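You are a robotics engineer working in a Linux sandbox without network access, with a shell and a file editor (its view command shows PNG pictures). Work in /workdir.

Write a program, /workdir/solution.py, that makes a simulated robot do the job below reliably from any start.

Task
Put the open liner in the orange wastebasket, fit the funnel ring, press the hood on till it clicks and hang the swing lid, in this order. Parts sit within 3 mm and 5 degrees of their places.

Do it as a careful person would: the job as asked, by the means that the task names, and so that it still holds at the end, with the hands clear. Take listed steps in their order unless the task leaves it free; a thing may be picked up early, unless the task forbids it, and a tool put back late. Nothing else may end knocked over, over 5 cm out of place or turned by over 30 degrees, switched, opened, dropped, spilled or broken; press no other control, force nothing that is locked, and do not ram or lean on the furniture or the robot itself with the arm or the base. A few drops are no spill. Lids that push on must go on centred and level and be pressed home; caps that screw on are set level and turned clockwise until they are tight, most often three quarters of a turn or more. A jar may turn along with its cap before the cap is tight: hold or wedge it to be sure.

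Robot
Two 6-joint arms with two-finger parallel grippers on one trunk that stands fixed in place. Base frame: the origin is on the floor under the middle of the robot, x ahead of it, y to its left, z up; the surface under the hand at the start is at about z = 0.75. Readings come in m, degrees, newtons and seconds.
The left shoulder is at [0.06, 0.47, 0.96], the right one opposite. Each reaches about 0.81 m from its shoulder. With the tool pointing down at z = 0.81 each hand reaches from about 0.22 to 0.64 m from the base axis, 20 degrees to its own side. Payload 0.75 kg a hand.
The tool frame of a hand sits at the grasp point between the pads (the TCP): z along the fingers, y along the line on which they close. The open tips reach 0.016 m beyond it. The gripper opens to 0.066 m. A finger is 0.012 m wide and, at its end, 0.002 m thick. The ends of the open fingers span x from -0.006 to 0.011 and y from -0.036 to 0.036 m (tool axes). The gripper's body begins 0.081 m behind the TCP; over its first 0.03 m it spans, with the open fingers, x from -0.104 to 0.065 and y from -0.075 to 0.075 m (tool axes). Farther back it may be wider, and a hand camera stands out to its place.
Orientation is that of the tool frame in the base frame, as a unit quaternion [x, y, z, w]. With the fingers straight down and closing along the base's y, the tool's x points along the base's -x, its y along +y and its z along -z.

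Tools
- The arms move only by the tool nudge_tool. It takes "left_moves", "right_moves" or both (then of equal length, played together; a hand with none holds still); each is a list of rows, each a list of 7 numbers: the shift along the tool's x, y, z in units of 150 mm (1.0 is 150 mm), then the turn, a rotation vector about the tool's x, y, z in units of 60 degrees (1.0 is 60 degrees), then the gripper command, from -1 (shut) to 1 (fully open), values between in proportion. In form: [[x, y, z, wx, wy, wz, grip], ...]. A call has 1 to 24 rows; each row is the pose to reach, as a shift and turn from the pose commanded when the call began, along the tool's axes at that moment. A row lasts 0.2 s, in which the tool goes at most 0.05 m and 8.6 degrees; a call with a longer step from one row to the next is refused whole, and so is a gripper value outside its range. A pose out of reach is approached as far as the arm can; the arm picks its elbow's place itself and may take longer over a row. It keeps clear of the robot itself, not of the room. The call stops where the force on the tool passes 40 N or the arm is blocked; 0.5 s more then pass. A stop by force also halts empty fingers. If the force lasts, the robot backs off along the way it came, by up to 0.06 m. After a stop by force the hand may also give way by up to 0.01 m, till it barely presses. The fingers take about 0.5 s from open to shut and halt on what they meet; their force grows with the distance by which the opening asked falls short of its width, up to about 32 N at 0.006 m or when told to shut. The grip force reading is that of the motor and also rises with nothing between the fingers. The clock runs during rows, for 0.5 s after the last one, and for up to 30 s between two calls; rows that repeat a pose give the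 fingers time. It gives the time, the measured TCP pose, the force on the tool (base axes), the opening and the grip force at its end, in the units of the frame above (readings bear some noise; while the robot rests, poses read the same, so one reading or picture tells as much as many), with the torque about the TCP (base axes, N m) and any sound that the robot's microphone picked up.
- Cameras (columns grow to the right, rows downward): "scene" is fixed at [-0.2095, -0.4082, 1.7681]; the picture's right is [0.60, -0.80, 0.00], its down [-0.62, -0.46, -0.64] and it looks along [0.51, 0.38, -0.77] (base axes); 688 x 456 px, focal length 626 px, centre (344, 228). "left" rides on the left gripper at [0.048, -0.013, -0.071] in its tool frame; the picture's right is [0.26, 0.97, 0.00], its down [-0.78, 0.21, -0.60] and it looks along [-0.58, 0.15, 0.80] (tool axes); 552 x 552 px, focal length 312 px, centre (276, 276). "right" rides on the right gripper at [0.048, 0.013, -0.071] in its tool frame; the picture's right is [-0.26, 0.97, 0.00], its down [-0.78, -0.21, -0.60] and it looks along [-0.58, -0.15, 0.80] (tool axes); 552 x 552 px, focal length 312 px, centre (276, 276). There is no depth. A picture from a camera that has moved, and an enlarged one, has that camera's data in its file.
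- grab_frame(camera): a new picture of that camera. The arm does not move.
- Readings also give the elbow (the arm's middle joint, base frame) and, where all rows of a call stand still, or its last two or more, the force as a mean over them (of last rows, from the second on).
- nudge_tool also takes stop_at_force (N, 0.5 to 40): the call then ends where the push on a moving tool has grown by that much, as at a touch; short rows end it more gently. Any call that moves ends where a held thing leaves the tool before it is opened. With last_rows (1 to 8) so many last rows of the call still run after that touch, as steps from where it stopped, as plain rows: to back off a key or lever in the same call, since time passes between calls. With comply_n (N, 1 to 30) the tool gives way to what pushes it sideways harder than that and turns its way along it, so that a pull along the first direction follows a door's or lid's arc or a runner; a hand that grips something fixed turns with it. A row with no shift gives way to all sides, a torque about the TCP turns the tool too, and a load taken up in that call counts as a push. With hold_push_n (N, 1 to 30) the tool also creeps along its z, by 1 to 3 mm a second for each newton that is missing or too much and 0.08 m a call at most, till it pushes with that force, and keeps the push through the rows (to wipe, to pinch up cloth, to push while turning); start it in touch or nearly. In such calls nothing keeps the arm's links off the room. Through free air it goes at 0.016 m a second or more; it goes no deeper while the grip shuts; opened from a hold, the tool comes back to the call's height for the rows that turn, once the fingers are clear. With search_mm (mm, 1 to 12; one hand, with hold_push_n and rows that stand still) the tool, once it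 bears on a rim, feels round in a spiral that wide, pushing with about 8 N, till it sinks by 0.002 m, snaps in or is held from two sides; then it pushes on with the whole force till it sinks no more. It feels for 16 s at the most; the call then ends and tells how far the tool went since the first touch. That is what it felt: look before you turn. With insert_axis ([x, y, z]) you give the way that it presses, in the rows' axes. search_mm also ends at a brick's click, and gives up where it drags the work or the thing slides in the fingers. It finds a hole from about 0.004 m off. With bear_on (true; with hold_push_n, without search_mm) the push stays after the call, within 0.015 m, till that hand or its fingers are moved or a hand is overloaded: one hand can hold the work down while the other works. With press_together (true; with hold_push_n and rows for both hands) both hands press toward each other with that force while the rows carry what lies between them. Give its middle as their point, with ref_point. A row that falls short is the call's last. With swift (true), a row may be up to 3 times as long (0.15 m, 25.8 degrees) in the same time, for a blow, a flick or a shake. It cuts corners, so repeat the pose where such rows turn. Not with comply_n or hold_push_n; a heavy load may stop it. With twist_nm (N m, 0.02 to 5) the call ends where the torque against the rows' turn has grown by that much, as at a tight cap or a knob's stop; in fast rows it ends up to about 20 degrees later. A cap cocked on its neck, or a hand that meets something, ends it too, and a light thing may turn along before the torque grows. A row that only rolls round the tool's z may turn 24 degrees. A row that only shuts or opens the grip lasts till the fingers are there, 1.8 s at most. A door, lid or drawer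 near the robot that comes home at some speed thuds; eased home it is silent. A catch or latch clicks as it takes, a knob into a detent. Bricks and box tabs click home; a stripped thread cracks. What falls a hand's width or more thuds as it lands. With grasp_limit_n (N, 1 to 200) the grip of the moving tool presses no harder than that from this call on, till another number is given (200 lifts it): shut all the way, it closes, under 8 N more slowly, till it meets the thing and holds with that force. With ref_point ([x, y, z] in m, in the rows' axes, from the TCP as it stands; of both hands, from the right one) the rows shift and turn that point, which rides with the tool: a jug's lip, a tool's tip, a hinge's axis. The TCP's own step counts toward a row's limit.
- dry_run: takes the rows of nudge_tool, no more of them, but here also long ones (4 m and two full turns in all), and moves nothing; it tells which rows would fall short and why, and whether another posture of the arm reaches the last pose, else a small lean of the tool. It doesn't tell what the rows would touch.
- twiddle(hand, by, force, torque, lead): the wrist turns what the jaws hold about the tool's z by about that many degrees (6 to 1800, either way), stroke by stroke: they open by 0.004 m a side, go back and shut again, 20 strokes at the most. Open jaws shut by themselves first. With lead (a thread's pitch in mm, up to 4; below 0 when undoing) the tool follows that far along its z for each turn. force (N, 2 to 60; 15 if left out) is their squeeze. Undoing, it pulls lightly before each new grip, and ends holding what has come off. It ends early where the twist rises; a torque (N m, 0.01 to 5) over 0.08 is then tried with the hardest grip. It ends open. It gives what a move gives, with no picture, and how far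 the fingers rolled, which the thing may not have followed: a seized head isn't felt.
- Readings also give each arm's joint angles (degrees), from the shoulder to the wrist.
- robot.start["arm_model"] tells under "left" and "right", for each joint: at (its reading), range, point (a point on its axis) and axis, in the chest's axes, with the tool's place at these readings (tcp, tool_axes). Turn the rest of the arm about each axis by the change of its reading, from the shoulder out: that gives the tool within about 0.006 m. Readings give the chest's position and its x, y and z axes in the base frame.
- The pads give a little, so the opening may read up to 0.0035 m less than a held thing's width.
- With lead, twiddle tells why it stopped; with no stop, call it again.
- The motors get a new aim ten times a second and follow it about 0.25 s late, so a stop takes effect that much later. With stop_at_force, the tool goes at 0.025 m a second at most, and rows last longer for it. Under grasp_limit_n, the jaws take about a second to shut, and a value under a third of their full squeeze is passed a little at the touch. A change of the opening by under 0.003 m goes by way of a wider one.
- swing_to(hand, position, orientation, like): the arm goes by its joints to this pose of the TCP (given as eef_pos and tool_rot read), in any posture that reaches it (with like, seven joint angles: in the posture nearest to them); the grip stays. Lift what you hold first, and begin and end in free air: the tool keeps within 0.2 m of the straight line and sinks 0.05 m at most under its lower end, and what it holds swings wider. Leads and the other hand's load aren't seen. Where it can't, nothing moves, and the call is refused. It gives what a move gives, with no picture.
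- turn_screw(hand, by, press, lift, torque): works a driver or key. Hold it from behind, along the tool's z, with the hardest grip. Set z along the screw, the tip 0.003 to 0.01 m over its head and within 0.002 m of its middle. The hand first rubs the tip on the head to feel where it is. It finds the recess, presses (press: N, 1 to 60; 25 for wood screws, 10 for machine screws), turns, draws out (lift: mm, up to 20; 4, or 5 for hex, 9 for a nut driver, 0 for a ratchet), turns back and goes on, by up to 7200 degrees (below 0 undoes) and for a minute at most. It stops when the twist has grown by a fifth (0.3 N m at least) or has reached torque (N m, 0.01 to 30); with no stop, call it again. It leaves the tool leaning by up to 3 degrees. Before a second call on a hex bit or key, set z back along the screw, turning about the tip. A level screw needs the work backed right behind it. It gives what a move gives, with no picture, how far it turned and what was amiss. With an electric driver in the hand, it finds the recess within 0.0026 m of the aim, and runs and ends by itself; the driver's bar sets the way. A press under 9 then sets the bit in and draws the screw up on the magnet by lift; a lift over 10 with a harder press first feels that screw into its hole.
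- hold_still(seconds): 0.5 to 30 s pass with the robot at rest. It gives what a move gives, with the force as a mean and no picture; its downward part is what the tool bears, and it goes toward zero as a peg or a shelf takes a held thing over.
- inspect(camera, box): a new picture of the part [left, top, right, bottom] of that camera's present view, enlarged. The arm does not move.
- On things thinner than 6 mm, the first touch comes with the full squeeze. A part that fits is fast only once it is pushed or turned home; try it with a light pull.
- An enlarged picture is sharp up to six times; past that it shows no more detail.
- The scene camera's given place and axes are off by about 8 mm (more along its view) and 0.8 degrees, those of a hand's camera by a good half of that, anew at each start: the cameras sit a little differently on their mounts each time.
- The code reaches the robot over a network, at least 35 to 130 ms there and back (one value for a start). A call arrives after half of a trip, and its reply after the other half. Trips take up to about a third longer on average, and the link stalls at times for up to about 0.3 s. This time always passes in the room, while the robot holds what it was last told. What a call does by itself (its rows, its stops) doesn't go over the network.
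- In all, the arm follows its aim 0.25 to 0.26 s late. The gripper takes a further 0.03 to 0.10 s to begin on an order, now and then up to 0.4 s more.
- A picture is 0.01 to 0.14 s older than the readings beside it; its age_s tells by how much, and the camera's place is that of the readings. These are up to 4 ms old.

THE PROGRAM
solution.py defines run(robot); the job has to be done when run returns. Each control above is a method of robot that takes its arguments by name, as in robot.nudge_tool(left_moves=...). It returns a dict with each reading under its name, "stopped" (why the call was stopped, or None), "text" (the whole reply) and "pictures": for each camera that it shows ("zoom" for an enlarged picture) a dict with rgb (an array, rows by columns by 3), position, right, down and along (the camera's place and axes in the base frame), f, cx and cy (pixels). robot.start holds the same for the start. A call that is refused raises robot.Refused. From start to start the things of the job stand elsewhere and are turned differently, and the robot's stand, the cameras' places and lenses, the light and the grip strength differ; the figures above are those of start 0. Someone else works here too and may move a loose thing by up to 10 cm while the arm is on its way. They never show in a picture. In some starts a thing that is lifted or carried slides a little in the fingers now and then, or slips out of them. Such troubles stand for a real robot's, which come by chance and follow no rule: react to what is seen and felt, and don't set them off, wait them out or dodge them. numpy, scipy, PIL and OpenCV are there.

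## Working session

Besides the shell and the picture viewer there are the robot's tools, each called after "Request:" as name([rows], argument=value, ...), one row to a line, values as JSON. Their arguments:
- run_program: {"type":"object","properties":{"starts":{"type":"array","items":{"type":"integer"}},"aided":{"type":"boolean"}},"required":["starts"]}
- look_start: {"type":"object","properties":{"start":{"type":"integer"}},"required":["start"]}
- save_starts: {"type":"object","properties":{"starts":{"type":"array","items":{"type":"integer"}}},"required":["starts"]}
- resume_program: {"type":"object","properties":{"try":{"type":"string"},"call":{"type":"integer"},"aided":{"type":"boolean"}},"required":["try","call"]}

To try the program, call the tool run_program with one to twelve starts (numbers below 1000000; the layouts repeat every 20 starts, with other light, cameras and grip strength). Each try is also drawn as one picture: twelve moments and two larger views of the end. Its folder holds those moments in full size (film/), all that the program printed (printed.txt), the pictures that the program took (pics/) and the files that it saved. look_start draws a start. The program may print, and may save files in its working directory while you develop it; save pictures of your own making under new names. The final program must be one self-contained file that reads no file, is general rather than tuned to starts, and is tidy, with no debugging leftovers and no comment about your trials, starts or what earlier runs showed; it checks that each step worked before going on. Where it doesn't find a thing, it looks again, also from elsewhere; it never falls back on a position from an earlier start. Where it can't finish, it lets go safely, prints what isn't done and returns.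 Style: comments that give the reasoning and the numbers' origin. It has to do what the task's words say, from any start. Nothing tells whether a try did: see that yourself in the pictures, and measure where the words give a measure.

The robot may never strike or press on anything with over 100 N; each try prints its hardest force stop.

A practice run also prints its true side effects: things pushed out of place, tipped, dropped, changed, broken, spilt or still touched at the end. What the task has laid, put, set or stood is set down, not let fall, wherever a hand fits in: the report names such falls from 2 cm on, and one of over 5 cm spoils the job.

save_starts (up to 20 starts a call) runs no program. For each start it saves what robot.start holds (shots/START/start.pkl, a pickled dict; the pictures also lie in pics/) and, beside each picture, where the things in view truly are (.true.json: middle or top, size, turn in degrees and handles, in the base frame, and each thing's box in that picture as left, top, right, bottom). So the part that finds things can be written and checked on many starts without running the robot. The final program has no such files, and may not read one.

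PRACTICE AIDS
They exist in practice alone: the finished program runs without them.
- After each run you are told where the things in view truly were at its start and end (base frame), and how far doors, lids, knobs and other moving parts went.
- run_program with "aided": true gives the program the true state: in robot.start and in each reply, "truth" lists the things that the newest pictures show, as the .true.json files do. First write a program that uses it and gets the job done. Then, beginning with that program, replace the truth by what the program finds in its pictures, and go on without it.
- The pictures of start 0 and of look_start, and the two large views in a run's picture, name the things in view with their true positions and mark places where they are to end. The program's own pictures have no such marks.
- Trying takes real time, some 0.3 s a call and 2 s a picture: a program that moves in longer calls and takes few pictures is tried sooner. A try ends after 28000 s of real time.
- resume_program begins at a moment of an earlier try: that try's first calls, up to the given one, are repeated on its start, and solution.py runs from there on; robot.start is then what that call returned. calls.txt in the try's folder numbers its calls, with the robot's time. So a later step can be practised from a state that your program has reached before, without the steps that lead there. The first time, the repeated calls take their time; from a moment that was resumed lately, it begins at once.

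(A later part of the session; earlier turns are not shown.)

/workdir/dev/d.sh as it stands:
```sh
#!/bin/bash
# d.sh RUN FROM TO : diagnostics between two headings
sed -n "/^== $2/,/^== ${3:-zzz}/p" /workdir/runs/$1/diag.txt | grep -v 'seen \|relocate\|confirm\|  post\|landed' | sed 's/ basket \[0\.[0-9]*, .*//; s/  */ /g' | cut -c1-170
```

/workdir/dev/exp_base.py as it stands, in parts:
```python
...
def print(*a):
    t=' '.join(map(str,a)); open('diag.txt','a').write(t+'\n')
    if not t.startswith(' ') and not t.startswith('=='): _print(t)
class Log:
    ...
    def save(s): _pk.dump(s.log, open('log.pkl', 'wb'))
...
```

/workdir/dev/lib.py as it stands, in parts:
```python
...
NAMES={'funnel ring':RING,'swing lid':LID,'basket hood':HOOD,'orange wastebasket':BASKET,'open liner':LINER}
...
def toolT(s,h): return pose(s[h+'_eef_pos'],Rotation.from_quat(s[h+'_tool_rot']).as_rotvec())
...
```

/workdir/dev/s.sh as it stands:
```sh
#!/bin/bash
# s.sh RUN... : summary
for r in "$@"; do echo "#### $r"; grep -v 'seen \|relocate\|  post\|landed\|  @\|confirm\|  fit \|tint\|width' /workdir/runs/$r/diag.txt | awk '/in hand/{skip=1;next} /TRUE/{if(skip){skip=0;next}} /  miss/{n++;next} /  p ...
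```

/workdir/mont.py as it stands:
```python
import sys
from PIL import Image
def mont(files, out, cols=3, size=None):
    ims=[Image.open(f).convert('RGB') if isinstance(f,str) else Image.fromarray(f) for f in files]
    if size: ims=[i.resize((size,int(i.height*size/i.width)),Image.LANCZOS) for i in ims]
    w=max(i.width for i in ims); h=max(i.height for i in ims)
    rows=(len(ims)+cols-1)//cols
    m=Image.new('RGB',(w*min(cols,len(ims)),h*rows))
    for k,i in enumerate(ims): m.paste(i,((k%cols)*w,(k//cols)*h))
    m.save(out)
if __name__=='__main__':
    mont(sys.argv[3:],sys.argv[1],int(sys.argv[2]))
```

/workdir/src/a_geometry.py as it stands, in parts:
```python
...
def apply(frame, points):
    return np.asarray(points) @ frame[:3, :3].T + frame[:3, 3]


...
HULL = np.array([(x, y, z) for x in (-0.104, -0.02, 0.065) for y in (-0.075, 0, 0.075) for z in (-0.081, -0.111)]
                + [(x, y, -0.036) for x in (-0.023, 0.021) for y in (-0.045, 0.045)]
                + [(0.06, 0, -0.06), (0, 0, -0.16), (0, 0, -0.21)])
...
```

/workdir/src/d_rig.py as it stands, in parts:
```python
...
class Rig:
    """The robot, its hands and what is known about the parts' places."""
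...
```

```bash
cd /workdir; dev/s.sh 033_start125 033_start128 033_start130 033_start131
```

```text
#### 033_start125
== liner ['l 30,46/0 l40 t 999 c22'] 44.8
(4 looks) sits [3.2 -7.0 -0.2 | 0.2 0.2 -0.8]
 TRUE liner [ 3.8 -6.2 -13. ] yaw tilt 0 0.886
== nudge right 0 8.0 [7.3 -8.2 -7.4 | 0.0 16.0 0.0] 16.4 196.4
 gauge 0.0162 0.6
 TRUE liner [ 4.4 -4.1 -12. ] yaw tilt 0 0.888
 sits [4.1 -5.6 -0.2 | 0.3 0.2 -0.0]
 TRUE liner [ 5.2 -6.2 -13. ] yaw tilt 0 0.886
== nudge right 1 4.7 [1.5 -8.2 -5.8 | 25.1 0.0 178.2] 16.4 244.0
 gauge 0.0162 0.3
 TRUE liner [ 3.8 -6.2 -13. ] yaw tilt 0 0.887
 sits [3.8 -5.4 -0.2 | 0.3 0.2 0.0]
 TRUE liner [ 4.4 -5.5 -13. ] yaw tilt 0 0.886
== nudge right 0 6.1 [7.3 -8.2 -7.4 | 0.0 16.0 0.0] 16.4 296.9
 gauge 0.0165 0.5
 TRUE liner [ 5.1 -4.8 -12. ] yaw tilt 0 0.887
 sits [3.8 -4.7 -0.2 | 0.3 0.2 -0.2]
 TRUE liner [ 5.1 -4.8 -13. ] yaw tilt 0 0.886
== nudge right 1 4.5 [1.5 -8.2 -5.8 | 25.1 0.0 178.2] 16.4 344.2
 gauge 0.0165 0.2
 TRUE liner [ 3.7 -4.8 -13. ] yaw tilt 0 0.887
 sits [3.5 -4.7 -0.2 | 0.1 0.3 -0.2]
 TRUE liner [ 5.1 -4.8 -13. ] yaw tilt 0 0.886
The liner stays 6 mm off the middle.
== funnel ring ['r 60,0/40 l16 t 13 c12'] 397.4
 !! 225 nudge_tool None stopped in row 17 (right hand): the arm was blocked (hand on something outside); the commanded pose is now the measured one
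Trouble: a move ended early (stopped in row 17 (right hand): the arm was blocked (hand on something outside); the commanded pose is now the measured o
 resync [ 1.85947584 -0.28328862 0.06732887 -0.40822996 0.06855412 1.60872469]
 resync [-1.08715043 1.54416365 -0.33185432 0.14210198 0.71774146 -1.52191434]
== funnel ring ['r 60,0/40 l16 t 13 c12'] 454.1
 !! 245 nudge_tool None stopped in row 18 (right hand): the arm was blocked (hand on something outside); the commanded pose is now the measured one
Trouble: a move ended early (stopped in row 18 (right hand): the arm was blocked (hand on something outside); the commanded pose is now the measured o
 resync [-0.96499621 0.85420138 0.20023606 0.18009055 0.83297102 -1.99438854]
 resync [-2.19027624 -0.22891036 -0.05449904 0.48296465 0.26505567 -0.6871427 ]
== funnel ring ['r 60,0/40 l16 t 13 c12'] 507.2
 !! 265 nudge_tool None stopped in row 18 (right hand): the arm was blocked (hand on something outside); the commanded pose is now the measured one
Trouble: a move ended early (stopped in row 18 (right hand): the arm was blocked (hand on something outside); the commanded pose is now the measured o
 resync [-1.47342516 0.86472759 -0.49609111 0.42420037 1.26289936 -2.14961982]
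== funnel ring ['r 60,0/40 l16 t 14 c12'] 569.0
 !! 291 nudge_tool None stopped in row 18 (right hand): the arm was blocked; the commanded pose is now the measured one
Trouble: a move ended early (stopped in row 18 (right hand): the arm was blocked; the commanded pose is now the measured one).
 resync [ 2.47955212 -1.2214919 0.82850376 -0.50671434 -1.39393205 3.1846206 ]
 resync [-1.54062726 1.57558635 -0.45546697 0.3395726 0.82944854 -1.03677811]
== funnel ring ['r 60,0/40 l16 t 14 c12'] 631.5
 !! 317 nudge_tool None stopped in row 17 (right hand): the arm was blocked (hand on something outside); the commanded pose is now the measured one
Trouble: a move ended early (stopped in row 17 (right hand): the arm was blocked (hand on something outside); the commanded pose is now the measured o
Giving up: the funnel ring is not in place after 5 tries.
Not done: funnel ring, hood, swing lid
cpu 112
#### 033_start128
== liner ['l 45,46/0 l 8 t -26 c4'] 48.3
(2 looks) sits [-1.5 -3.4 -0.3 | -0.2 -0.1 -0.0]
 TRUE liner [ 0.6 1.3 -13. ] yaw tilt 0 0.886
== nudge left 0 2.9 [-3.0 -8.2 -6.0 | 0.0 0.0 180.0] 16.4 143.2
 gauge 0.0167 0.1
 TRUE liner [ 0.6 1.3 -13. ] yaw tilt 0 0.886
 sits [-1.7 -2.7 -0.2 | 0.2 -0.1 0.4]
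 TRUE liner [ 0.6 1.3 -13. ] yaw tilt 0 0.886
== nudge left 3 2.1 [-7.3 -8.2 -7.4 | -25.1 -0.0 178.2] 16.4 195.8
 gauge 0.0167 0.7
 TRUE liner [ 0.6 1.3 -13. ] yaw tilt 0 0.886
 sits [-1.8 -2.6 -0.1 | 0.2 -0.1 0.4]
 TRUE liner [ 1.5 1.7 -13. ] yaw tilt 0 0.886
== nudge left 0 3.5 [-3.0 -8.2 -6.0 | 0.0 0.0 180.0] 16.4 245.3
 gauge 0.0167 0.1
 TRUE liner [ 0.6 1.3 -13. ] yaw tilt 0 0.886
 sits [-1.7 -2.7 -0.2 | 0.2 -0.1 0.2]
 TRUE liner [ 0.6 1.3 -13. ] yaw tilt 0 0.886
== nudge left 3 2.0 [-7.3 -8.2 -7.4 | -25.1 -0.0 178.2] 16.4 296.3
 gauge 0.0167 0.2
 TRUE liner [ 0.6 1.3 -13. ] yaw tilt 0 0.886
 sits [-1.7 -2.5 -0.1 | 0.3 -0.1 -0.0]
 TRUE liner [ 0.6 1.3 -13. ] yaw tilt 0 0.886
The liner stays 3 mm off the middle.
== funnel ring ['r 60,0/40 l16 t 46 c4'] 350.6
(2 looks) went in [-2.8 -1.3 2.0 | -0.1 0.9 0.1] highest 3.2 [0.6, 0.5, -0.1]
 sits [2.5 0.1 0.5 | -0.3 0.2 -0.3]
 TRUE funnel ring [-2.6 1.1 65. ] yaw -1.0 tilt 0 0 
== nudge left 3 2.8 [-5.2 -33.0 4.4 | -12.6 0.0 179.6] 66.0 468.9
 TRUE funnel ring [ 0.6 1.3 65. ] yaw -1.0 tilt 0 0 
 sits [-0.1 -0.1 0.2 | -0.4 0.4 -0.3]
 TRUE funnel ring [ 0.6 1.3 65. ] yaw -1.0 tilt 0 0 
== hood ['r 61,0/0 l16 t 37 c2'] 519.0
(2 looks) went in [1.6 -2.4 -0.7 | 0.2 -0.3 -0.6] highest 0.0 [0.3, 1.0, -1.4]
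 sits [0.5 1.3 3.2 | 0.0 -0.2 0.3]
 TRUE hood [ 0. 0. 92.] yaw 0.0 tilt 0 0 
 press [55.0 57.0 18.0 | -9.8 17.4 -1.4] [-55.0 -57.0 18.0 | 26.9 -12.7 -168.0]
 push 0.5 [-0.1, 0.1, 8.4] [-2.6, -4.0, 5.4] [ 2.3 -1.4 7.7] [1.2 1.4 5.9]
 !! 350 nudge_tool snap None
 push 0.75 [-2.9, 4.8, 10.5] [-0.9, 0.6, 7.6] [ 2.2 -1. 6.4] [1.3 1.7 4.7]
== swing lid ['l 0,0/0 l16 t-113 c6'] 667.1
(2 looks) went in [1.0 0.5 -0.0 | 0.6 -0.2 -0.1] highest 0.6 [5.6, -7.1, 3.4]
 sits [-2.1 -0.5 0.8 | -0.5 0.2 -0.1]
 TRUE swing lid [ 1.9 0.7 106. ] yaw -1.0 tilt 0 0 
Done.
cpu 72
#### 033_start130
== liner ['l -45,46/0 l 8 t-123 c5'] 49.5
(4 looks) sits [0.2 1.6 0.3 | -0.5 0.2 -0.5]
 TRUE liner [ 0.9 0.5 -13. ] yaw tilt 0 0.886
== nudge left 2 3.1 [-7.3 -8.2 -7.4 | -25.1 0.0 178.2] 16.4 176.2
 gauge 0.0167 0.3
 TRUE liner [ 0.9 0.5 -13. ] yaw tilt 0 0.886
 sits [0.2 1.8 0.3 | -0.4 0.1 -0.1]
 TRUE liner [ 0.9 0.5 -13. ] yaw tilt 0 0.886
== nudge left 2 3.0 [-7.3 -8.2 -7.4 | -25.1 0.0 178.2] 16.4 225.9
 gauge 0.0167 0.6
 TRUE liner [ 0.9 0.5 -13. ] yaw tilt 0 0.886
 sits [0.2 1.5 0.3 | -0.4 0.0 -0.2]
 TRUE liner [ 0.9 0.5 -13. ] yaw tilt 0 0.886
== nudge left 2 2.8 [-7.3 -8.2 -7.4 | -25.1 0.0 178.2] 16.4 274.5
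 gauge 0.0167 0.2
 TRUE liner [ 0.9 0.5 -13. ] yaw tilt 0 0.886
 sits [0.2 1.9 0.3 | -0.4 0.0 -0.0]
 TRUE liner [ 0.9 0.5 -13. ] yaw tilt 0 0.886
== nudge left 2 2.9 [-7.3 -8.2 -7.4 | -25.1 0.0 178.2] 16.4 325.1
 gauge 0.0167 0.0
 TRUE liner [ 0.9 0.5 -13. ] yaw tilt 0 0.886
 sits [0.1 1.9 0.3 | -0.4 0.0 -0.1]
 TRUE liner [ 0.9 0.5 -13. ] yaw tilt 0 0.886
== funnel ring ['r 60,0/40 l 8 t -7 c6'] 373.9
(2 looks) went in [-2.2 0.1 1.2 | 0.4 0.6 -0.2] highest 2.3 [0.8, 1.7, 0.7]
 sits [-3.2 1.7 0.8 | 0.0 0.1 0.1]
 TRUE funnel ring [-3.1 1.8 66. ] yaw 0.0 tilt 0 0 
== nudge right 1 3.2 [7.3 -33.0 3.6 | -0.0 16.0 -0.0] 66.0 504.4
 TRUE funnel ring [ 0.4 1.3 65. ] yaw -1.0 tilt 0 0 
 sits [0.4 1.4 0.6 | 0.1 -0.0 -0.5]
 TRUE funnel ring [ 0.4 1.3 65. ] yaw -1.0 tilt 0 0 
== hood ['r 61,0/0 l 8 t -14 c1'] 557.0
(2 looks) went in [-1.2 2.2 -2.5 | -0.4 0.4 0.1] highest -1.5 [0.5, -0.9, -1.0]
 sits [1.6 -2.8 3.8 | -0.8 0.7 -0.4]
 TRUE hood [ 0.5 -0.9 92. ] yaw 0.0 tilt 0 0 
 press [30.0 -57.0 18.0 | 10.7 18.0 -60.8] [-30.0 57.0 18.0 | -19.9 12.8 113.1]
 push 0.75 [-1.4, 0.7, 10.2] [-0.2, -0.9, 7.7] [ 2. -1.5 8. ] [2.5 0.5 4.6]
 !! 367 nudge_tool snap None
 push 1.0 [-2.5, 4.0, 11.9] [1.4, 1.3, 9.2] [ 2.2 -1.1 8. ] [2.5 0.8 3.5]
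== swing lid ['l 0,0/0 l16 t 57 c6'] 722.1
(2 looks) went in [-0.9 0.3 1.0 | 0.1 0.5 -0.2] highest 1.5 [1.3, -2.4, 0.2]
 sits [2.0 0.1 1.1 | -0.0 -0.8 0.5]
 TRUE swing lid [ 1.3 -0.4 106. ] yaw 0.0 tilt 0 0 
Done.
cpu 87
#### 033_start131
== liner ['l 48,46/0 l 0 t 11 c1'] 49.2
(3 looks) sits [1.7 1.1 -0.0 | -0.1 -0.5 -0.4]
 TRUE liner [ 4.4 1. -13. ] yaw tilt 0 0.886
== funnel ring ['r 62,20/35 l16 t 99 c8'] 152.8
(2 looks) went in [-0.8 -1.3 3.3 | 0.5 1.2 -0.4] highest 5.5 [0.7, 0.5, 1.2]
 sits [3.6 -1.9 1.2 | 0.8 0.2 -0.2]
 TRUE funnel ring [ 2.7 -1.7 65. ] yaw 0.0 tilt 0 0 
== nudge left 3 3.8 [-7.3 -33.0 3.6 | -25.1 -0.0 178.2] 66.0 275.3
 TRUE funnel ring [-0.5 -1.9 66. ] yaw 0.0 tilt 0 0 
 sits [0.8 -1.4 0.9 | 0.7 0.3 -0.1]
 TRUE funnel ring [-0.5 -1.9 65. ] yaw 0.0 tilt 0 0 
== hood ['r 61,0/0 l16 t 13 c1'] 318.6
(2 looks) went in [1.8 -3.4 -0.7 | 0.3 -0.7 -0.5] highest 0.5 [5.4, 7.6, -0.8]
 sits [0.8 -1.5 2.7 | 0.6 -0.2 -0.3]
 TRUE hood [ 1. -0.2 92. ] yaw 0.0 tilt 0 0 
 press [55.0 -57.0 18.0 | 10.8 17.9 57.3] [-55.0 57.0 18.0 | -9.2 26.5 156.1]
 push 0.75 [1.9, -1.7, 8.7] [-0.6, -1.5, 6.6] [ 2.6 -1.7 7.4] [0.2 1.6 3.4]
 !! 241 nudge_tool snap None
 push 1.0 [-3.3, 3.3, 8.5] [-3.5, -4.9, 5.8] [ 2.5 -1.7 6.7] [-0.1 1.5 2. ]
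== swing lid ['l 0,0/0 l16 t 11 c4'] 479.3
(2 looks) went in [1.2 0.8 1.0 | 0.0 -0.4 0.2] highest 1.5 [-3.5, 3.7, -1.7]
 sits [2.4 1.2 1.5 | -0.1 -0.7 1.0]
 TRUE swing lid [ 2.2 0.4 106. ] yaw 1.0 tilt 0 0 
Done.
cpu 78
```

```bash
cd /workdir; python3 - <<'E'
import json,pickle
d=json.load(open('shots/10/pics/000_scene.true.json'))
print([k for k in d])
for t in d['things']:
    if any(w in t['name'] for w in ('liner','bin','basket','ring')): print(t)
for k in d:
    if k!='things': print(k,d[k])
E
for r in 125 131 128 130; do echo "### $r"; dev/d.sh 033_start$r liner "[nf]" | grep -v "tint\|@"; done; sed -n '/== funnel/,/Trouble/p' runs/033_start125/diag.txt | head -14
```

```text
['time_s', 'things']
{'name': 'open liner', 'centre': [0.37, 0.155, 0.808], 'corners': [[0.418, 0.099, 0.75], [0.412, 0.215, 0.75], [0.322, 0.211, 0.79], [0.328, 0.095, 0.75]], 'top_z': 0.882, 'box': [322, 218, 355, 282]}
{'name': 'desk bin', 'top': [0.377, -0.003, 0.754], 'size': [0.13, 0.105], 'yaw': 149.0}
{'name': 'funnel ring', 'centre': [0.461, -0.225, 0.762], 'size': [0.15, 0.125, 0.025], 'yaw': 160.0, 'tilt': 0, 'foot_top_z': [0.75, 0.775], 'box': [394, 191, 428, 216]}
{'name': 'basket hood', 'centre': [0.39, -0.418, 0.778], 'size': [0.158, 0.133, 0.057], 'yaw': 166.0, 'tilt': 0, 'foot_top_z': [0.75, 0.807], 'box': [419, 175, 478, 211]}
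{'name': 'orange wastebasket', 'centre': [0.377, -0.003, 0.825], 'size': [0.15, 0.125, 0.15], 'yaw': 149.0, 'tilt': 0, 'foot_top_z': [0.75, 0.9], 'box': [354, 191, 408, 259]}
time_s 0.0
### 125
== liner ['l 30,46/0 l40 t 999 c22'] 44.8
 width 0.0012 33.0
 fit 1 of 1 0.92/270 0.96/214 0.94/198 0.95/192 cam [-0.4 0.3 -0.1 | -0.0 0.0 0.1] basket [0.0 -0.3 0.0 | 0.0 -0.0 -0.1]
 in hand [-2.3 26.2 -14.2 | 13.2 1.4 1.6] at [-4.8 26.5 177.6 | 14.0 2.3 2.2] 0.0012
 TRUE liner [ -2.1 12.6 162. ] yaw tilt 0 1.071
 miss [-4.8 27.3 13.9 | 11.0 2.4 2.1]
 fit 1 of 1 0.88/266 0.96/192 0.86/270 0.95/215 cam [-0.0 0.4 -0.2 | -0.0 -0.1 -0.1] basket [0.0 0.0 -0.0 | -0.0 -0.0 0.1]
 in hand [-3.2 32.0 -13.3 | 15.9 1.0 0.6] at [-0.6 5.6 160.3 | 5.9 -0.6 -1.1] 0.0012
 TRUE liner [ -2.2 0.6 146. ] yaw tilt 0 1.049
 miss [-0.6 5.5 -2.3 | 2.9 -0.6 -1.1]
 fit 1 of 1 0.87/270 0.96/216 0.88/265 0.93/192 cam [-0.2 0.1 0.1 | -0.0 -0.1 0.0] basket [0.1 0.0 -0.0 | -0.0 -0.0 0.0]
 in hand [-3.4 33.0 -13.7 | 15.3 1.1 0.5] at [-0.1 1.9 157.9 | 2.4 -0.3 -0.1] 0.0012
 TRUE liner [ -0.7 -0.7 144. ] yaw tilt 0 1.044
 miss [-0.1 1.7 -4.5 | -0.6 -0.3 -0.1]
 fit 1 of 1 0.84/264 0.96/195 0.89/269 0.93/216 cam [0.1 1.0 -1.0 | -0.0 -0.0 -0.1] basket [0.1 -0.0 -0.0 | -0.0 0.0 0.0]
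 in hand [-4.6 33.5 -12.0 | 15.5 1.8 0.8] at [-1.6 1.3 163.6 | 3.1 0.8 0.1] 0.0012
 TRUE liner [ 0.1 -2.8 148. ] yaw tilt 0 1.049
 miss [-1.6 1.4 1.3 | 0.1 0.8 0.1]
 fit 1 of 1 0.79/147 0.96/339 0.83/137 0.89/289 cam [0.2 -0.2 -0.6 | -0.1 0.0 0.0] basket [0.4 0.7 0.1 | 0.1 0.1 0.4]
 sits [3.2 -7.0 -0.2 | 0.2 0.2 -0.8]
 TRUE liner [ 3.8 -6.2 -13. ] yaw tilt 0 0.886
== nudge right 0 8.0 [7.3 -8.2 -7.4 | 0.0 16.0 0.0] 16.4 196.4
### 131
== liner ['l 48,46/0 l 0 t 11 c1'] 49.2
 width 0.0016 33.1
 fit 1 of 1 0.94/243 0.87/163 0.89/274 0.95/209 cam [0.5 -0.3 -0.4 | -0.1 0.2 -0.0] basket [0.2 -0.0 -0.0 | -0.0 0.0 -0.0]
 in hand [7.1 -7.5 -3.5 | -0.9 0.6 6.5] at [7.8 -5.1 179.7 | -1.8 1.1 6.2] 0.0016
 TRUE liner [ 7.5 -2.9 166. ] yaw tilt 0 1.066
 miss [7.8 -4.1 17.6 | -4.8 1.3 6.2]
 fit 1 of 1 0.93/268 0.94/197 0.94/243 0.82/165 cam [-0.4 0.9 -1.3 | -0.1 -0.1 0.2] basket [0.2 -0.1 -0.1 | 0.0 0.0 0.1]
 in hand [9.2 -10.4 -2.4 | -1.2 0.5 8.2] at [1.0 -4.6 162.8 | 2.4 -0.1 1.7] 0.0016
 TRUE liner [ 0.2 -7.3 148. ] yaw tilt 0 1.05
 miss [1.0 -4.6 0.7 | -0.6 -0.1 1.7]
 fit 1 of 1 0.95/244 0.70/164 0.96/270 0.94/194 cam [0.8 -0.3 -0.1 | -0.1 0.2 -0.1] basket [0.1 -0.0 -0.1 | 0.0 0.0 0.0]
 in hand [9.2 -10.4 -2.6 | -0.8 0.5 8.5] at [0.1 0.9 162.6 | 3.6 -0.2 -0.1] 0.0016
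 TRUE liner [ 0.2 -3.2 148. ] yaw tilt 0 1.051
 miss [0.1 1.0 0.2 | 0.6 -0.2 -0.1]
 fit 1 of 1 0.95/115 0.96/284 0.96/106 0.87/313 cam [-0.6 1.0 -0.5 | 0.0 -0.1 0.1] basket [-0.6 -0.6 -0.0 | 0.1 0.1 -0.1]
 sits [1.7 1.1 -0.0 | -0.1 -0.5 -0.4]
 TRUE liner [ 4.4 1. -13. ] yaw tilt 0 0.886
== funnel ring ['r 62,20/35 l16 t 99 c8'] 152.8
### 128
== liner ['l 45,46/0 l 8 t -26 c4'] 48.3
 width 0.0014 32.9
 fit 1 of 1 0.95/272 0.91/200 0.94/272 0.84/141 cam [0.6 0.6 -0.1 | -0.0 0.1 0.1] basket [0.0 -0.2 -0.0 | 0.0 0.0 -0.1]
 in hand [1.0 11.1 -5.4 | 7.5 -0.1 -0.6] at [5.2 13.2 176.7 | 6.6 0.2 0.3] 0.0014
 TRUE liner [ -5.5 -7.6 161. ] yaw tilt 0 1.064
 miss [5.2 14.0 13.6 | 3.6 0.2 0.3]
 fit 1 of 1 0.90/271 0.69/155 0.94/272 0.92/193 cam [-0.0 0.3 -0.0 | -0.1 0.0 0.1] basket [0.2 -0.2 -0.1 | -0.0 0.0 -0.0]
 in hand [-0.0 13.6 -5.6 | 7.6 -0.2 -1.0] at [0.0 2.5 160.2 | 3.2 -0.3 -0.4] 0.0014
 TRUE liner [ -0.9 -0.4 145. ] yaw tilt 0 1.046
 miss [0.0 2.5 -2.3 | 0.2 -0.4 -0.3]
 fit 1 of 1 0.91/94 0.92/318 0.74/103 0.94/237 cam [-0.3 0.3 0.0 | -0.1 -0.0 0.1] basket [-0.2 0.2 0.2 | 0.5 0.0 0.3]
 sits [-1.5 -3.4 -0.3 | -0.2 -0.1 -0.0]
 TRUE liner [ 0.6 1.3 -13. ] yaw tilt 0 0.886
== nudge left 0 2.9 [-3.0 -8.2 -6.0 | 0.0 0.0 180.0] 16.4 143.2
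### 130
== liner ['l -45,46/0 l 8 t-123 c5'] 49.5
 width 0.0011 33.1
 fit 4 of 2 0.67/282 0.65/223 0.62/283 0.55/202 cam [-0.3 -0.4 1.6 | -0.1 -0.3 0.0] basket [0.4 0.4 0.0 | -0.0 0.1 0.2]
 in hand [1.7 10.1 -8.2 | 3.9 0.7 -0.8] at [-0.6 8.4 175.6 | 4.2 0.0 -0.7] 0.0011
 TRUE liner [ -2.2 -0. 162. ] yaw tilt 0 1.065
 miss [-0.6 9.2 12.8 | 1.2 -0.0 -0.7]
 fit 3 of 3 0.77/282 0.54/163 0.67/281 0.66/222 cam [-1.0 0.1 -0.9 | 0.0 -0.3 -0.1] basket [0.3 0.5 0.0 | -0.0 0.1 0.2]
 in hand [3.6 11.4 -8.1 | 2.5 -0.1 2.1] at [4.4 2.1 163.6 | 1.4 -1.0 2.8] 0.0011
 TRUE liner [ -4.5 4.4 150. ] yaw tilt 0 1.053
 miss [4.4 2.2 1.2 | -1.6 -0.9 2.8]
 fit 3 of 2 0.70/282 0.68/221 0.65/283 0.55/198 cam [-0.0 -0.7 1.0 | -0.0 -0.2 0.1] basket [0.2 0.1 0.0 | -0.0 0.0 0.2]
 in hand [1.9 11.3 -9.0 | 4.7 -0.1 -0.6] at [-0.0 -0.5 162.5 | 5.0 -0.4 -2.8] 0.0011
 TRUE liner [ -1.4 9.4 150. ] yaw tilt 0 1.053
 miss [-0.0 -0.4 0.2 | 2.0 -0.4 -2.8]
 fit 3 of 1 0.66/283 0.58/161 0.68/282 0.67/219 cam [-0.7 0.0 -0.7 | 0.0 -0.3 -0.0] basket [0.3 0.2 0.0 | -0.0 0.1 0.3]
 in hand [2.8 11.0 -8.5 | 3.9 0.4 0.4] at [2.2 0.9 163.4 | 2.3 0.4 0.8] 0.0011
 TRUE liner [ -3.6 4.9 150. ] yaw tilt 0 1.053
 miss [2.2 1.1 1.0 | -0.7 0.5 0.8]
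 fit 1 of 1 0.96/135 0.93/343 0.91/114 0.90/251 cam [-0.2 -0.3 -0.0 | -0.1 -0.0 0.1] basket [1.7 -0.6 -0.2 | 0.1 -0.1 2.8]
 sits [0.2 1.6 0.3 | -0.5 0.2 -0.5]
 TRUE liner [ 0.9 0.5 -13. ] yaw tilt 0 0.886
== nudge left 2 3.1 [-7.3 -8.2 -7.4 | -25.1 0.0 178.2] 16.4 176.2
== funnel ring ['r 60,0/40 l16 t  13 c12'] 397.4
  relocate 0.91/332 [8.9 -4.3 0.0 | 0.0 -0.0 0.9]
  seen left wastebasket 9 [0.0 -0.0 4.1 | 0.7 0.2 0.0]
  post [196. 126. 393.]
  relocate 0.95/334 [2.1 4.5 0.0 | -0.0 -0.0 -0.4]
  seen left wastebasket 9 [0.3 0.4 2.0 | -0.5 0.1 -0.2]
  post [ 204. -185.  436.]
  @ 223 pick
  !! 225 nudge_tool None stopped in row 17 (right hand): the arm was blocked (hand on something outside); the commanded pose is now the measured one
Trouble: a move ended early (stopped in row 17 (right hand): the arm was blocked (hand on something outside); the commanded pose is now the measured one).
== funnel ring ['r 60,0/40 l16 t  13 c12'] 454.1
  relocate 0.90/327 [8.0 -1.3 0.0 | 0.0 -0.0 0.9]
  seen left wastebasket 10 [2.5 0.8 2.1 | 0.6 0.1 0.3]
  post [196. 126. 393.]
```

View /workdir/runs/033_start125/film.png

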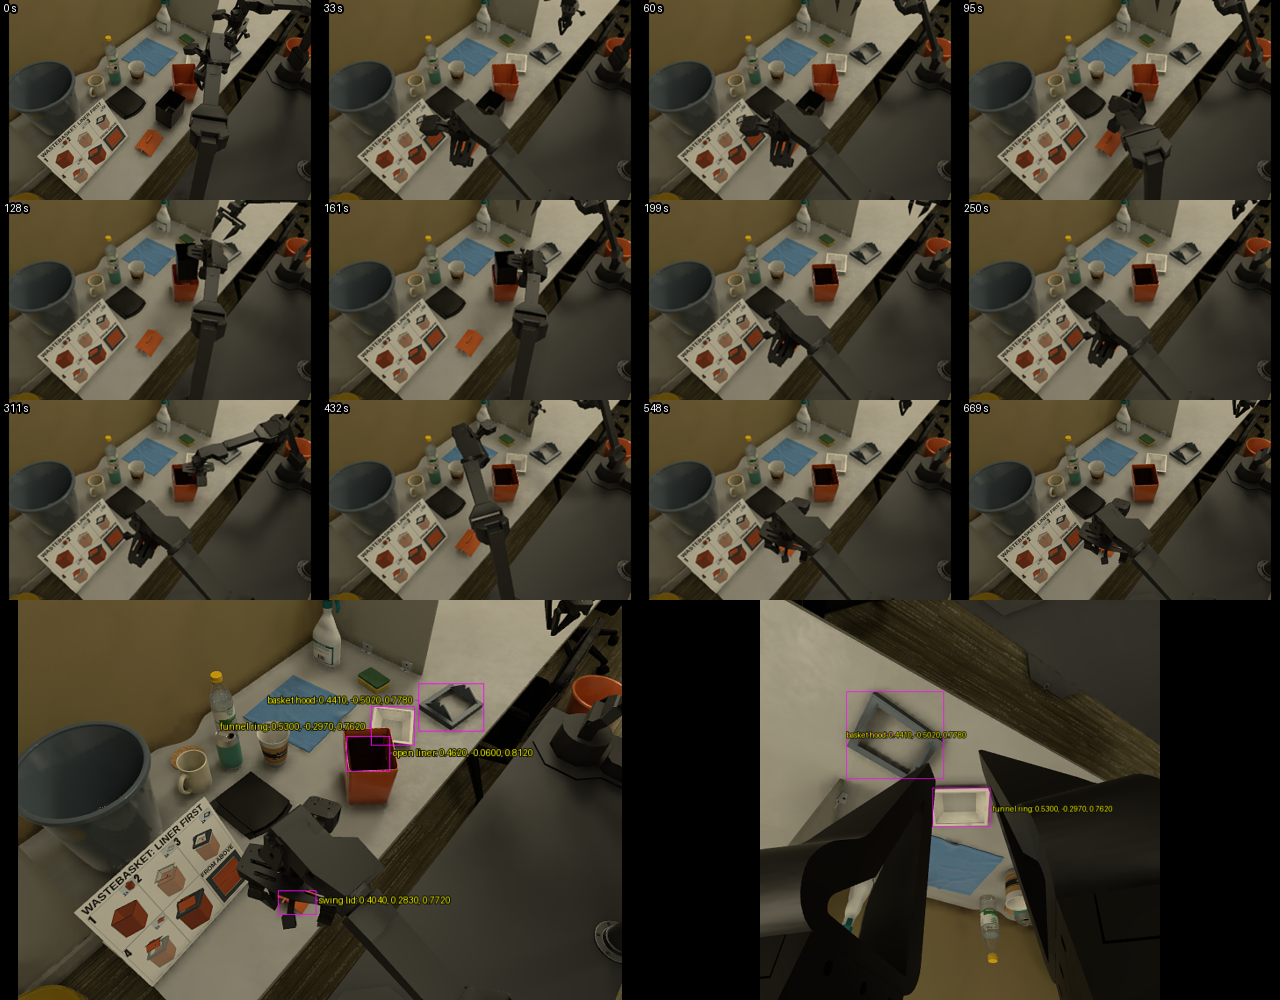

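```bash
cd /workdir/dev; cat > /tmp/t.py <<'E'
from lib import *
L=pickle.load(open('/workdir/runs/033_start125/log.pkl','rb'))
class R: start=L[0][2]
rig=Rig(R)
for i in (223,224,225,245,265,291,317):
    n,kw,r=L[i]; T=toolT(r,'right'); H=apply(T,HULL)
    print(i,n,T[:3,3].round(3),'z',T[:3,2].round(2),'x',T[:3,0].round(2),r['right_contact_force'],len(kw.get('right_moves',[])))
    print('   hull',H.min(0).round(3),H.max(0).round(3))
import glob
for st in range(20):
    names=set()
    for f in glob.glob(f'/workdir/shots/{st}/pics/*.true.json'):
        for t in json.load(open(f))['things']:
            if t['name'] not in NAMES and t['name']!='desk bin': names.add('%s %.2f,%.2f'%(t['name'].split()[-1],*(t.get('centre') or t.get('top'))[:2]))
    print(st,sorted(names))
ims=[cv2.resize(pickle.load(open(f'/workdir/shots/{st}/start.pkl','rb'))['pictures']['scene']['rgb'],(516,342)) for st in range(20)]
from PIL import Image
Image.fromarray(np.vstack([np.hstack(ims[k:k+4]) for k in range(0,20,4)])).save('/workdir/v/scenes.png')
E
PYTHONPATH=. python3 /tmp/t.py
```

```text
Traceback (most recent call last):
  File "/tmp/t.py", line 1, in <module>
    from lib import *
  File "/workdir/dev/lib.py", line 3, in <module>
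    exec(compile(''.join(open(f).read() for f in sorted(glob.glob('/workdir/src/[a-z]_*.py'))),'core','exec'))
    ~~~~^^^^^^^^^^^^^^^^^^^^^^^^^^^^^^^^^^^^^^^^^^^^^^^^^^^^^^^^^^^^^^^^^^^^^^^^^^^^^^^^^^^^^^^^^^^^^^^^^^^^^^
  File "core", line 6, in <module>
    NAMES={'funnel ring':RING,'swing lid':LID,'basket hood':HOOD,'orange wastebasket':BASKET,'open liner':LINER}
    ^^^^^^^^^^
ModuleNotFoundError: No module named 'cv2'
```

View /workdir/v/scenes.png

```text
The path /workdir/v/scenes.png does not exist. Please provide a valid path.
```

```bash
cd /workdir/dev; echo "$PYTHONPATH"; cp /tmp/t.py t_tmp.py; python3 t_tmp.py
```

```text
  File "/workdir/dev/t_tmp.py", line 6, in <module>
    n,kw,r=L[i]; T=toolT(r,'right'); H=apply(T,HULL)
                   ~~~~~^^^^^^^^^^^
  File "/workdir/dev/lib.py", line 9, in toolT
    def toolT(s,h): return pose(s[h+'_eef_pos'],Rotation.from_quat(s[h+'_tool_rot']).as_rotvec())
                                ~^^^^^^^^^^^^^^
KeyError: 'right_eef_pos'
```

```bash
cd /workdir/dev; sed -i 's/(223,224,225/(224,225/' t_tmp.py; python3 t_tmp.py
```

```text
224 nudge_tool [ 0.244 -0.446  1.141] z [ 0.01  0.01 -1.  ] x [-0.61 -0.79 -0.01] [1.7, -1.2, 1.4] 7
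   hull [ 0.144 -0.545  1.176] [ 0.366 -0.319  1.351]
225 nudge_tool [ 0.573 -0.463  0.952] z [-0.06  0.67 -0.74] x [-0.93 -0.3  -0.21] [-5.0, 1.7, -1.4] 18
   hull [ 0.49  -0.608  0.946] [ 0.703 -0.435  1.107]
245 nudge_tool [ 0.577 -0.465  0.943] z [-0.01  0.67 -0.74] x [-0.92 -0.29 -0.26] [-11.5, 2.1, -0.3] 18
   hull [ 0.489 -0.61   0.937] [ 0.703 -0.438  1.099]
265 nudge_tool [ 0.576 -0.465  0.942] z [-0.    0.68 -0.73] x [-0.92 -0.28 -0.26] [-8.2, 2.2, -0.8] 18
   hull [ 0.487 -0.61   0.935] [ 0.701 -0.44   1.097]
291 nudge_tool [ 0.577 -0.46   0.949] z [-0.03  0.67 -0.74] x [-0.92 -0.3  -0.24] [-11.9, 3.0, -2.3] 18
   hull [ 0.49  -0.605  0.942] [ 0.705 -0.432  1.104]
317 nudge_tool [ 0.572 -0.466  0.953] z [-0.06  0.68 -0.73] x [-0.93 -0.3  -0.2 ] [-4.2, 0.7, -0.8] 18
   hull [ 0.489 -0.612  0.946] [ 0.702 -0.44   1.107]
0 ['bag 0.56,0.28', 'cup 0.62,0.12']
1 []
2 ['bag 0.61,0.23', 'cup 0.67,0.07', 'sponge 0.65,-0.39']
3 []
4 ['bag 0.61,0.18', 'cup 0.67,0.02', 'sponge 0.65,-0.44']
5 ['bag 0.66,0.18', 'cup 0.72,0.02']
6 []
7 ['bag 0.66,0.13', 'cup 0.72,-0.03', 'leaflet 0.56,0.41', 'sponge 0.70,-0.49']
8 ['cup 0.62,0.12', 'sponge 0.60,-0.34']
9 ['bag 0.61,0.28', 'cup 0.67,0.12']
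10 []
11 ['bag 0.66,0.28', 'cup 0.72,0.12', 'leaflet 0.54,0.57']
12 ['bag 0.61,0.18', 'cup 0.67,0.02']
13 ['bag 0.61,0.13', 'cup 0.67,-0.03', 'sponge 0.65,-0.49']
14 []
15 ['bag 0.61,0.18', 'cup 0.67,0.02', 'sponge 0.65,-0.44', 'trigger 0.81,-0.44']
16 ['cup 0.62,0.12']
17 ['bag 0.66,0.28']
18 ['bag 0.66,0.18', 'cup 0.72,0.02']
19 ['bag 0.56,0.18', 'can 0.71,0.11', 'cloth 0.70,-0.18', 'cup 0.62,0.02', 'sponge 0.60,-0.44', 'trigger 0.76,-0.44']
```

View /workdir/v/scenes.png

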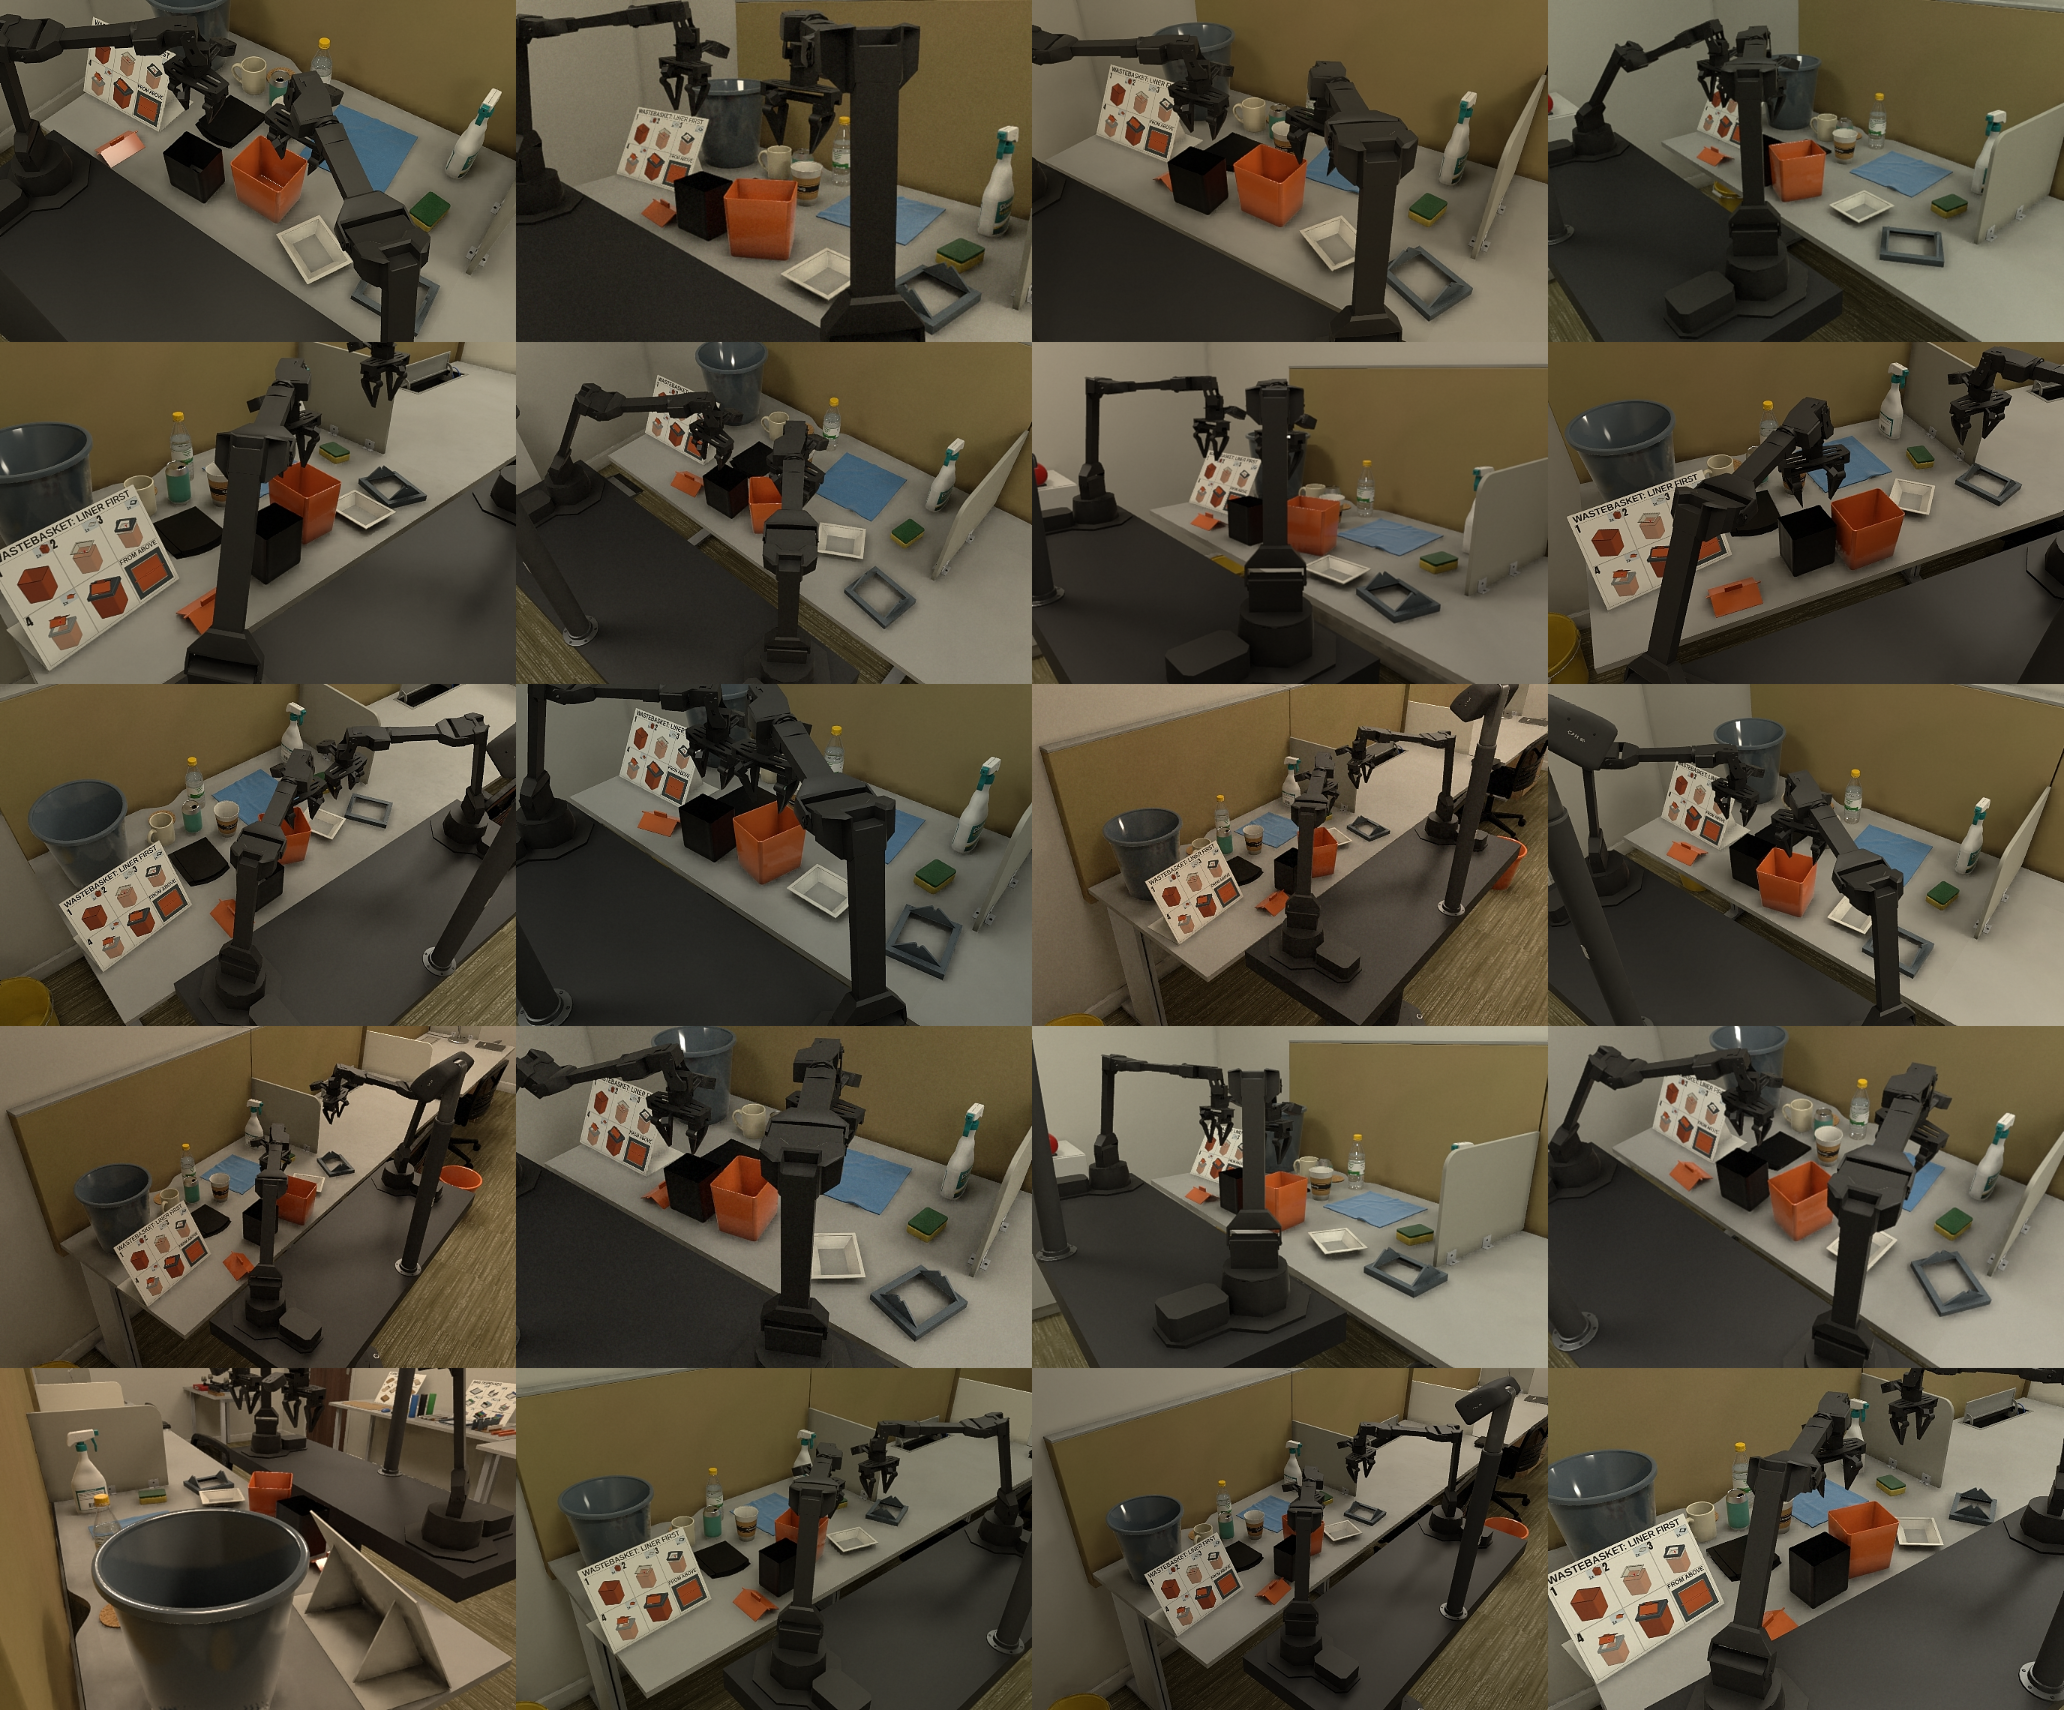

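```bash
cd /workdir/dev; cat > t_tmp.py <<'E'
from lib import *
seen={}
for f in sorted(glob.glob('/workdir/runs/0[2-3]*/log.pkl'))+sorted(glob.glob('/workdir/runs/014*/log.pkl')):
    st=int(f.split('start')[1].split('/')[0])%20
    if st in seen: continue
    D={}
    for n,kw,r in pickle.load(open(f,'rb')):
        for t in r.get('truth',[]):
            if t['name'] not in NAMES: D.setdefault(t['name'],t)
    if len(D)>4: seen[st]=D
for k,t in seen[5].items(): print(k,{a:b for a,b in t.items() if a not in('name','box')})
for st in sorted(seen):
    D=seen[st]; print(st,*[(n.split()[-1],D[n]['centre'][:2],D[n].get('yaw')) for n in ('paper cup','sponge','basket leaflet') if n in D])
pickle.dump(seen,open('clutter.pkl','wb'))
from PIL import Image
Image.fromarray(np.hstack([pickle.load(open(f'/workdir/shots/{st}/start.pkl','rb'))['pictures']['scene']['rgb'] for st in (3,14)])).save('/workdir/v/two.png')
E
python3 t_tmp.py
```

```text
desk bin {'top': [0.463, -0.069, 0.754], 'size': [0.13, 0.105], 'yaw': 132.0}
sponge {'centre': [0.7, -0.44, 0.766], 'corners': [[0.749, -0.418, 0.753], [0.661, -0.403, 0.753], [0.651, -0.462, 0.767], [0.739, -0.477, 0.779]], 'top_z': 0.782}
spray bottle trigger {'centre': [0.863, -0.44, 0.975], 'handles': [[0.856, -0.44, 0.97]], 'moves': 'turns', 'axis': [0.0, -1.0, 0.0], 'pivot': [0.867, -0.44, 0.998], 'now': -0.0, 'shut_open': [0.0, 20.0]}
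spare bin bag {'centre': [0.662, 0.176, 0.757], 'corners': [[0.74, 0.241, 0.76], [0.593, 0.249, 0.75], [0.586, 0.119, 0.751], [0.733, 0.111, 0.76]], 'top_z': 0.766}
basket leaflet {'centre': [0.574, 0.492, 0.857], 'size': [0.33, 0.163, 0.213], 'yaw': -87.0, 'tilt': 0, 'foot_top_z': [0.75, 0.963]}
paper cup {'centre': [0.72, 0.02, 0.806], 'size': [0.09, 0.088, 0.112], 'yaw': -90.0, 'tilt': 0, 'foot_top_z': [0.75, 0.862]}
empty can {'centre': [0.81, 0.11, 0.807], 'size': [0.066, 0.066, 0.115], 'yaw': -90.0, 'tilt': 0, 'foot_top_z': [0.75, 0.865]}
cleaning cloth {'centre': [0.8, -0.182, 0.753], 'corners': [[0.937, -0.302, 0.754], [0.921, -0.045, 0.755], [0.662, -0.062, 0.753], [0.679, -0.318, 0.753]], 'top_z': 0.761, 'own_corners': [[0.662, -0.062, 0.753], [0.679, -0.318, 0.753], [0.937, -0.302, 0.754], [0.921, -0.045, 0.755]], 'lies_open': 1.0}
lid {'centre': [0.91, 0.03, 0.96], 'size': [0.032, 0.032, 0.013], 'yaw': -90.0, 'tilt': 0, 'foot_top_z': [0.953, 0.966]}
water bottle {'centre': [0.91, 0.03, 0.856], 'size': [0.064, 0.064, 0.213], 'yaw': -90.0, 'tilt': 0, 'foot_top_z': [0.75, 0.963]}
spray bottle {'centre': [0.9, -0.44, 0.885], 'size': [0.111, 0.058, 0.27], 'yaw': 0.0, 'tilt': 0, 'foot_top_z': [0.75, 1.02]}
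0 ('cup', [0.62, 0.12], -90.0) ('sponge', [0.6, -0.34], None) ('leaflet', [0.466, 0.596], -87.0)
1 ('cup', [0.67, 0.12], -90.0) ('sponge', [0.65, -0.34], None) ('leaflet', [0.519, 0.595], -82.0)
2 ('cup', [0.67, 0.07], -90.0) ('sponge', [0.65, -0.39], None) ('leaflet', [0.524, 0.526], -88.0)
3 ('cup', [0.77, -0.03], -90.0) ('leaflet', [0.614, 0.452], -86.0)
4 ('cup', [0.67, 0.02], -90.0) ('sponge', [0.65, -0.44], None) ('leaflet', [0.517, 0.477], -80.0)
5 ('cup', [0.72, 0.02], -90.0) ('sponge', [0.7, -0.44], None) ('leaflet', [0.574, 0.492], -87.0)
7 ('cup', [0.72, -0.03], -90.0) ('sponge', [0.7, -0.49], None) ('leaflet', [0.558, 0.413], -79.0)
8 ('cup', [0.62, 0.12], -90.0) ('sponge', [0.6, -0.34], None) ('leaflet', [0.474, 0.578], -82.0)
9 ('cup', [0.67, 0.12], -90.0) ('sponge', [0.65, -0.34], None) ('leaflet', [0.518, 0.571], -89.0)
10 ('cup', [0.67, 0.07], -90.0) ('sponge', [0.65, -0.39], None) ('leaflet', [0.526, 0.511], -85.0)
11 ('cup', [0.72, 0.12], -90.0) ('sponge', [0.7, -0.34], None) ('leaflet', [0.541, 0.566], -92.0)
12 ('cup', [0.67, 0.02], -90.0) ('leaflet', [0.521, 0.487], -87.0)
13 ('cup', [0.67, -0.03], -90.0) ('leaflet', [0.467, 0.442], -91.0)
15 ('cup', [0.67, 0.02], -90.0) ('sponge', [0.65, -0.44], None) ('leaflet', [0.492, 0.47], -90.0)
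16 ('cup', [0.62, 0.12], -90.0) ('sponge', [0.6, -0.34], None) ('leaflet', [0.422, 0.571], -99.0)
18 ('cup', [0.72, 0.02], -90.0) ('sponge', [0.7, -0.44], None) ('leaflet', [0.557, 0.481], -86.0)
19 ('cup', [0.62, 0.02], -90.0) ('sponge', [0.6, -0.44], None) ('leaflet', [0.466, 0.501], -79.0)
```

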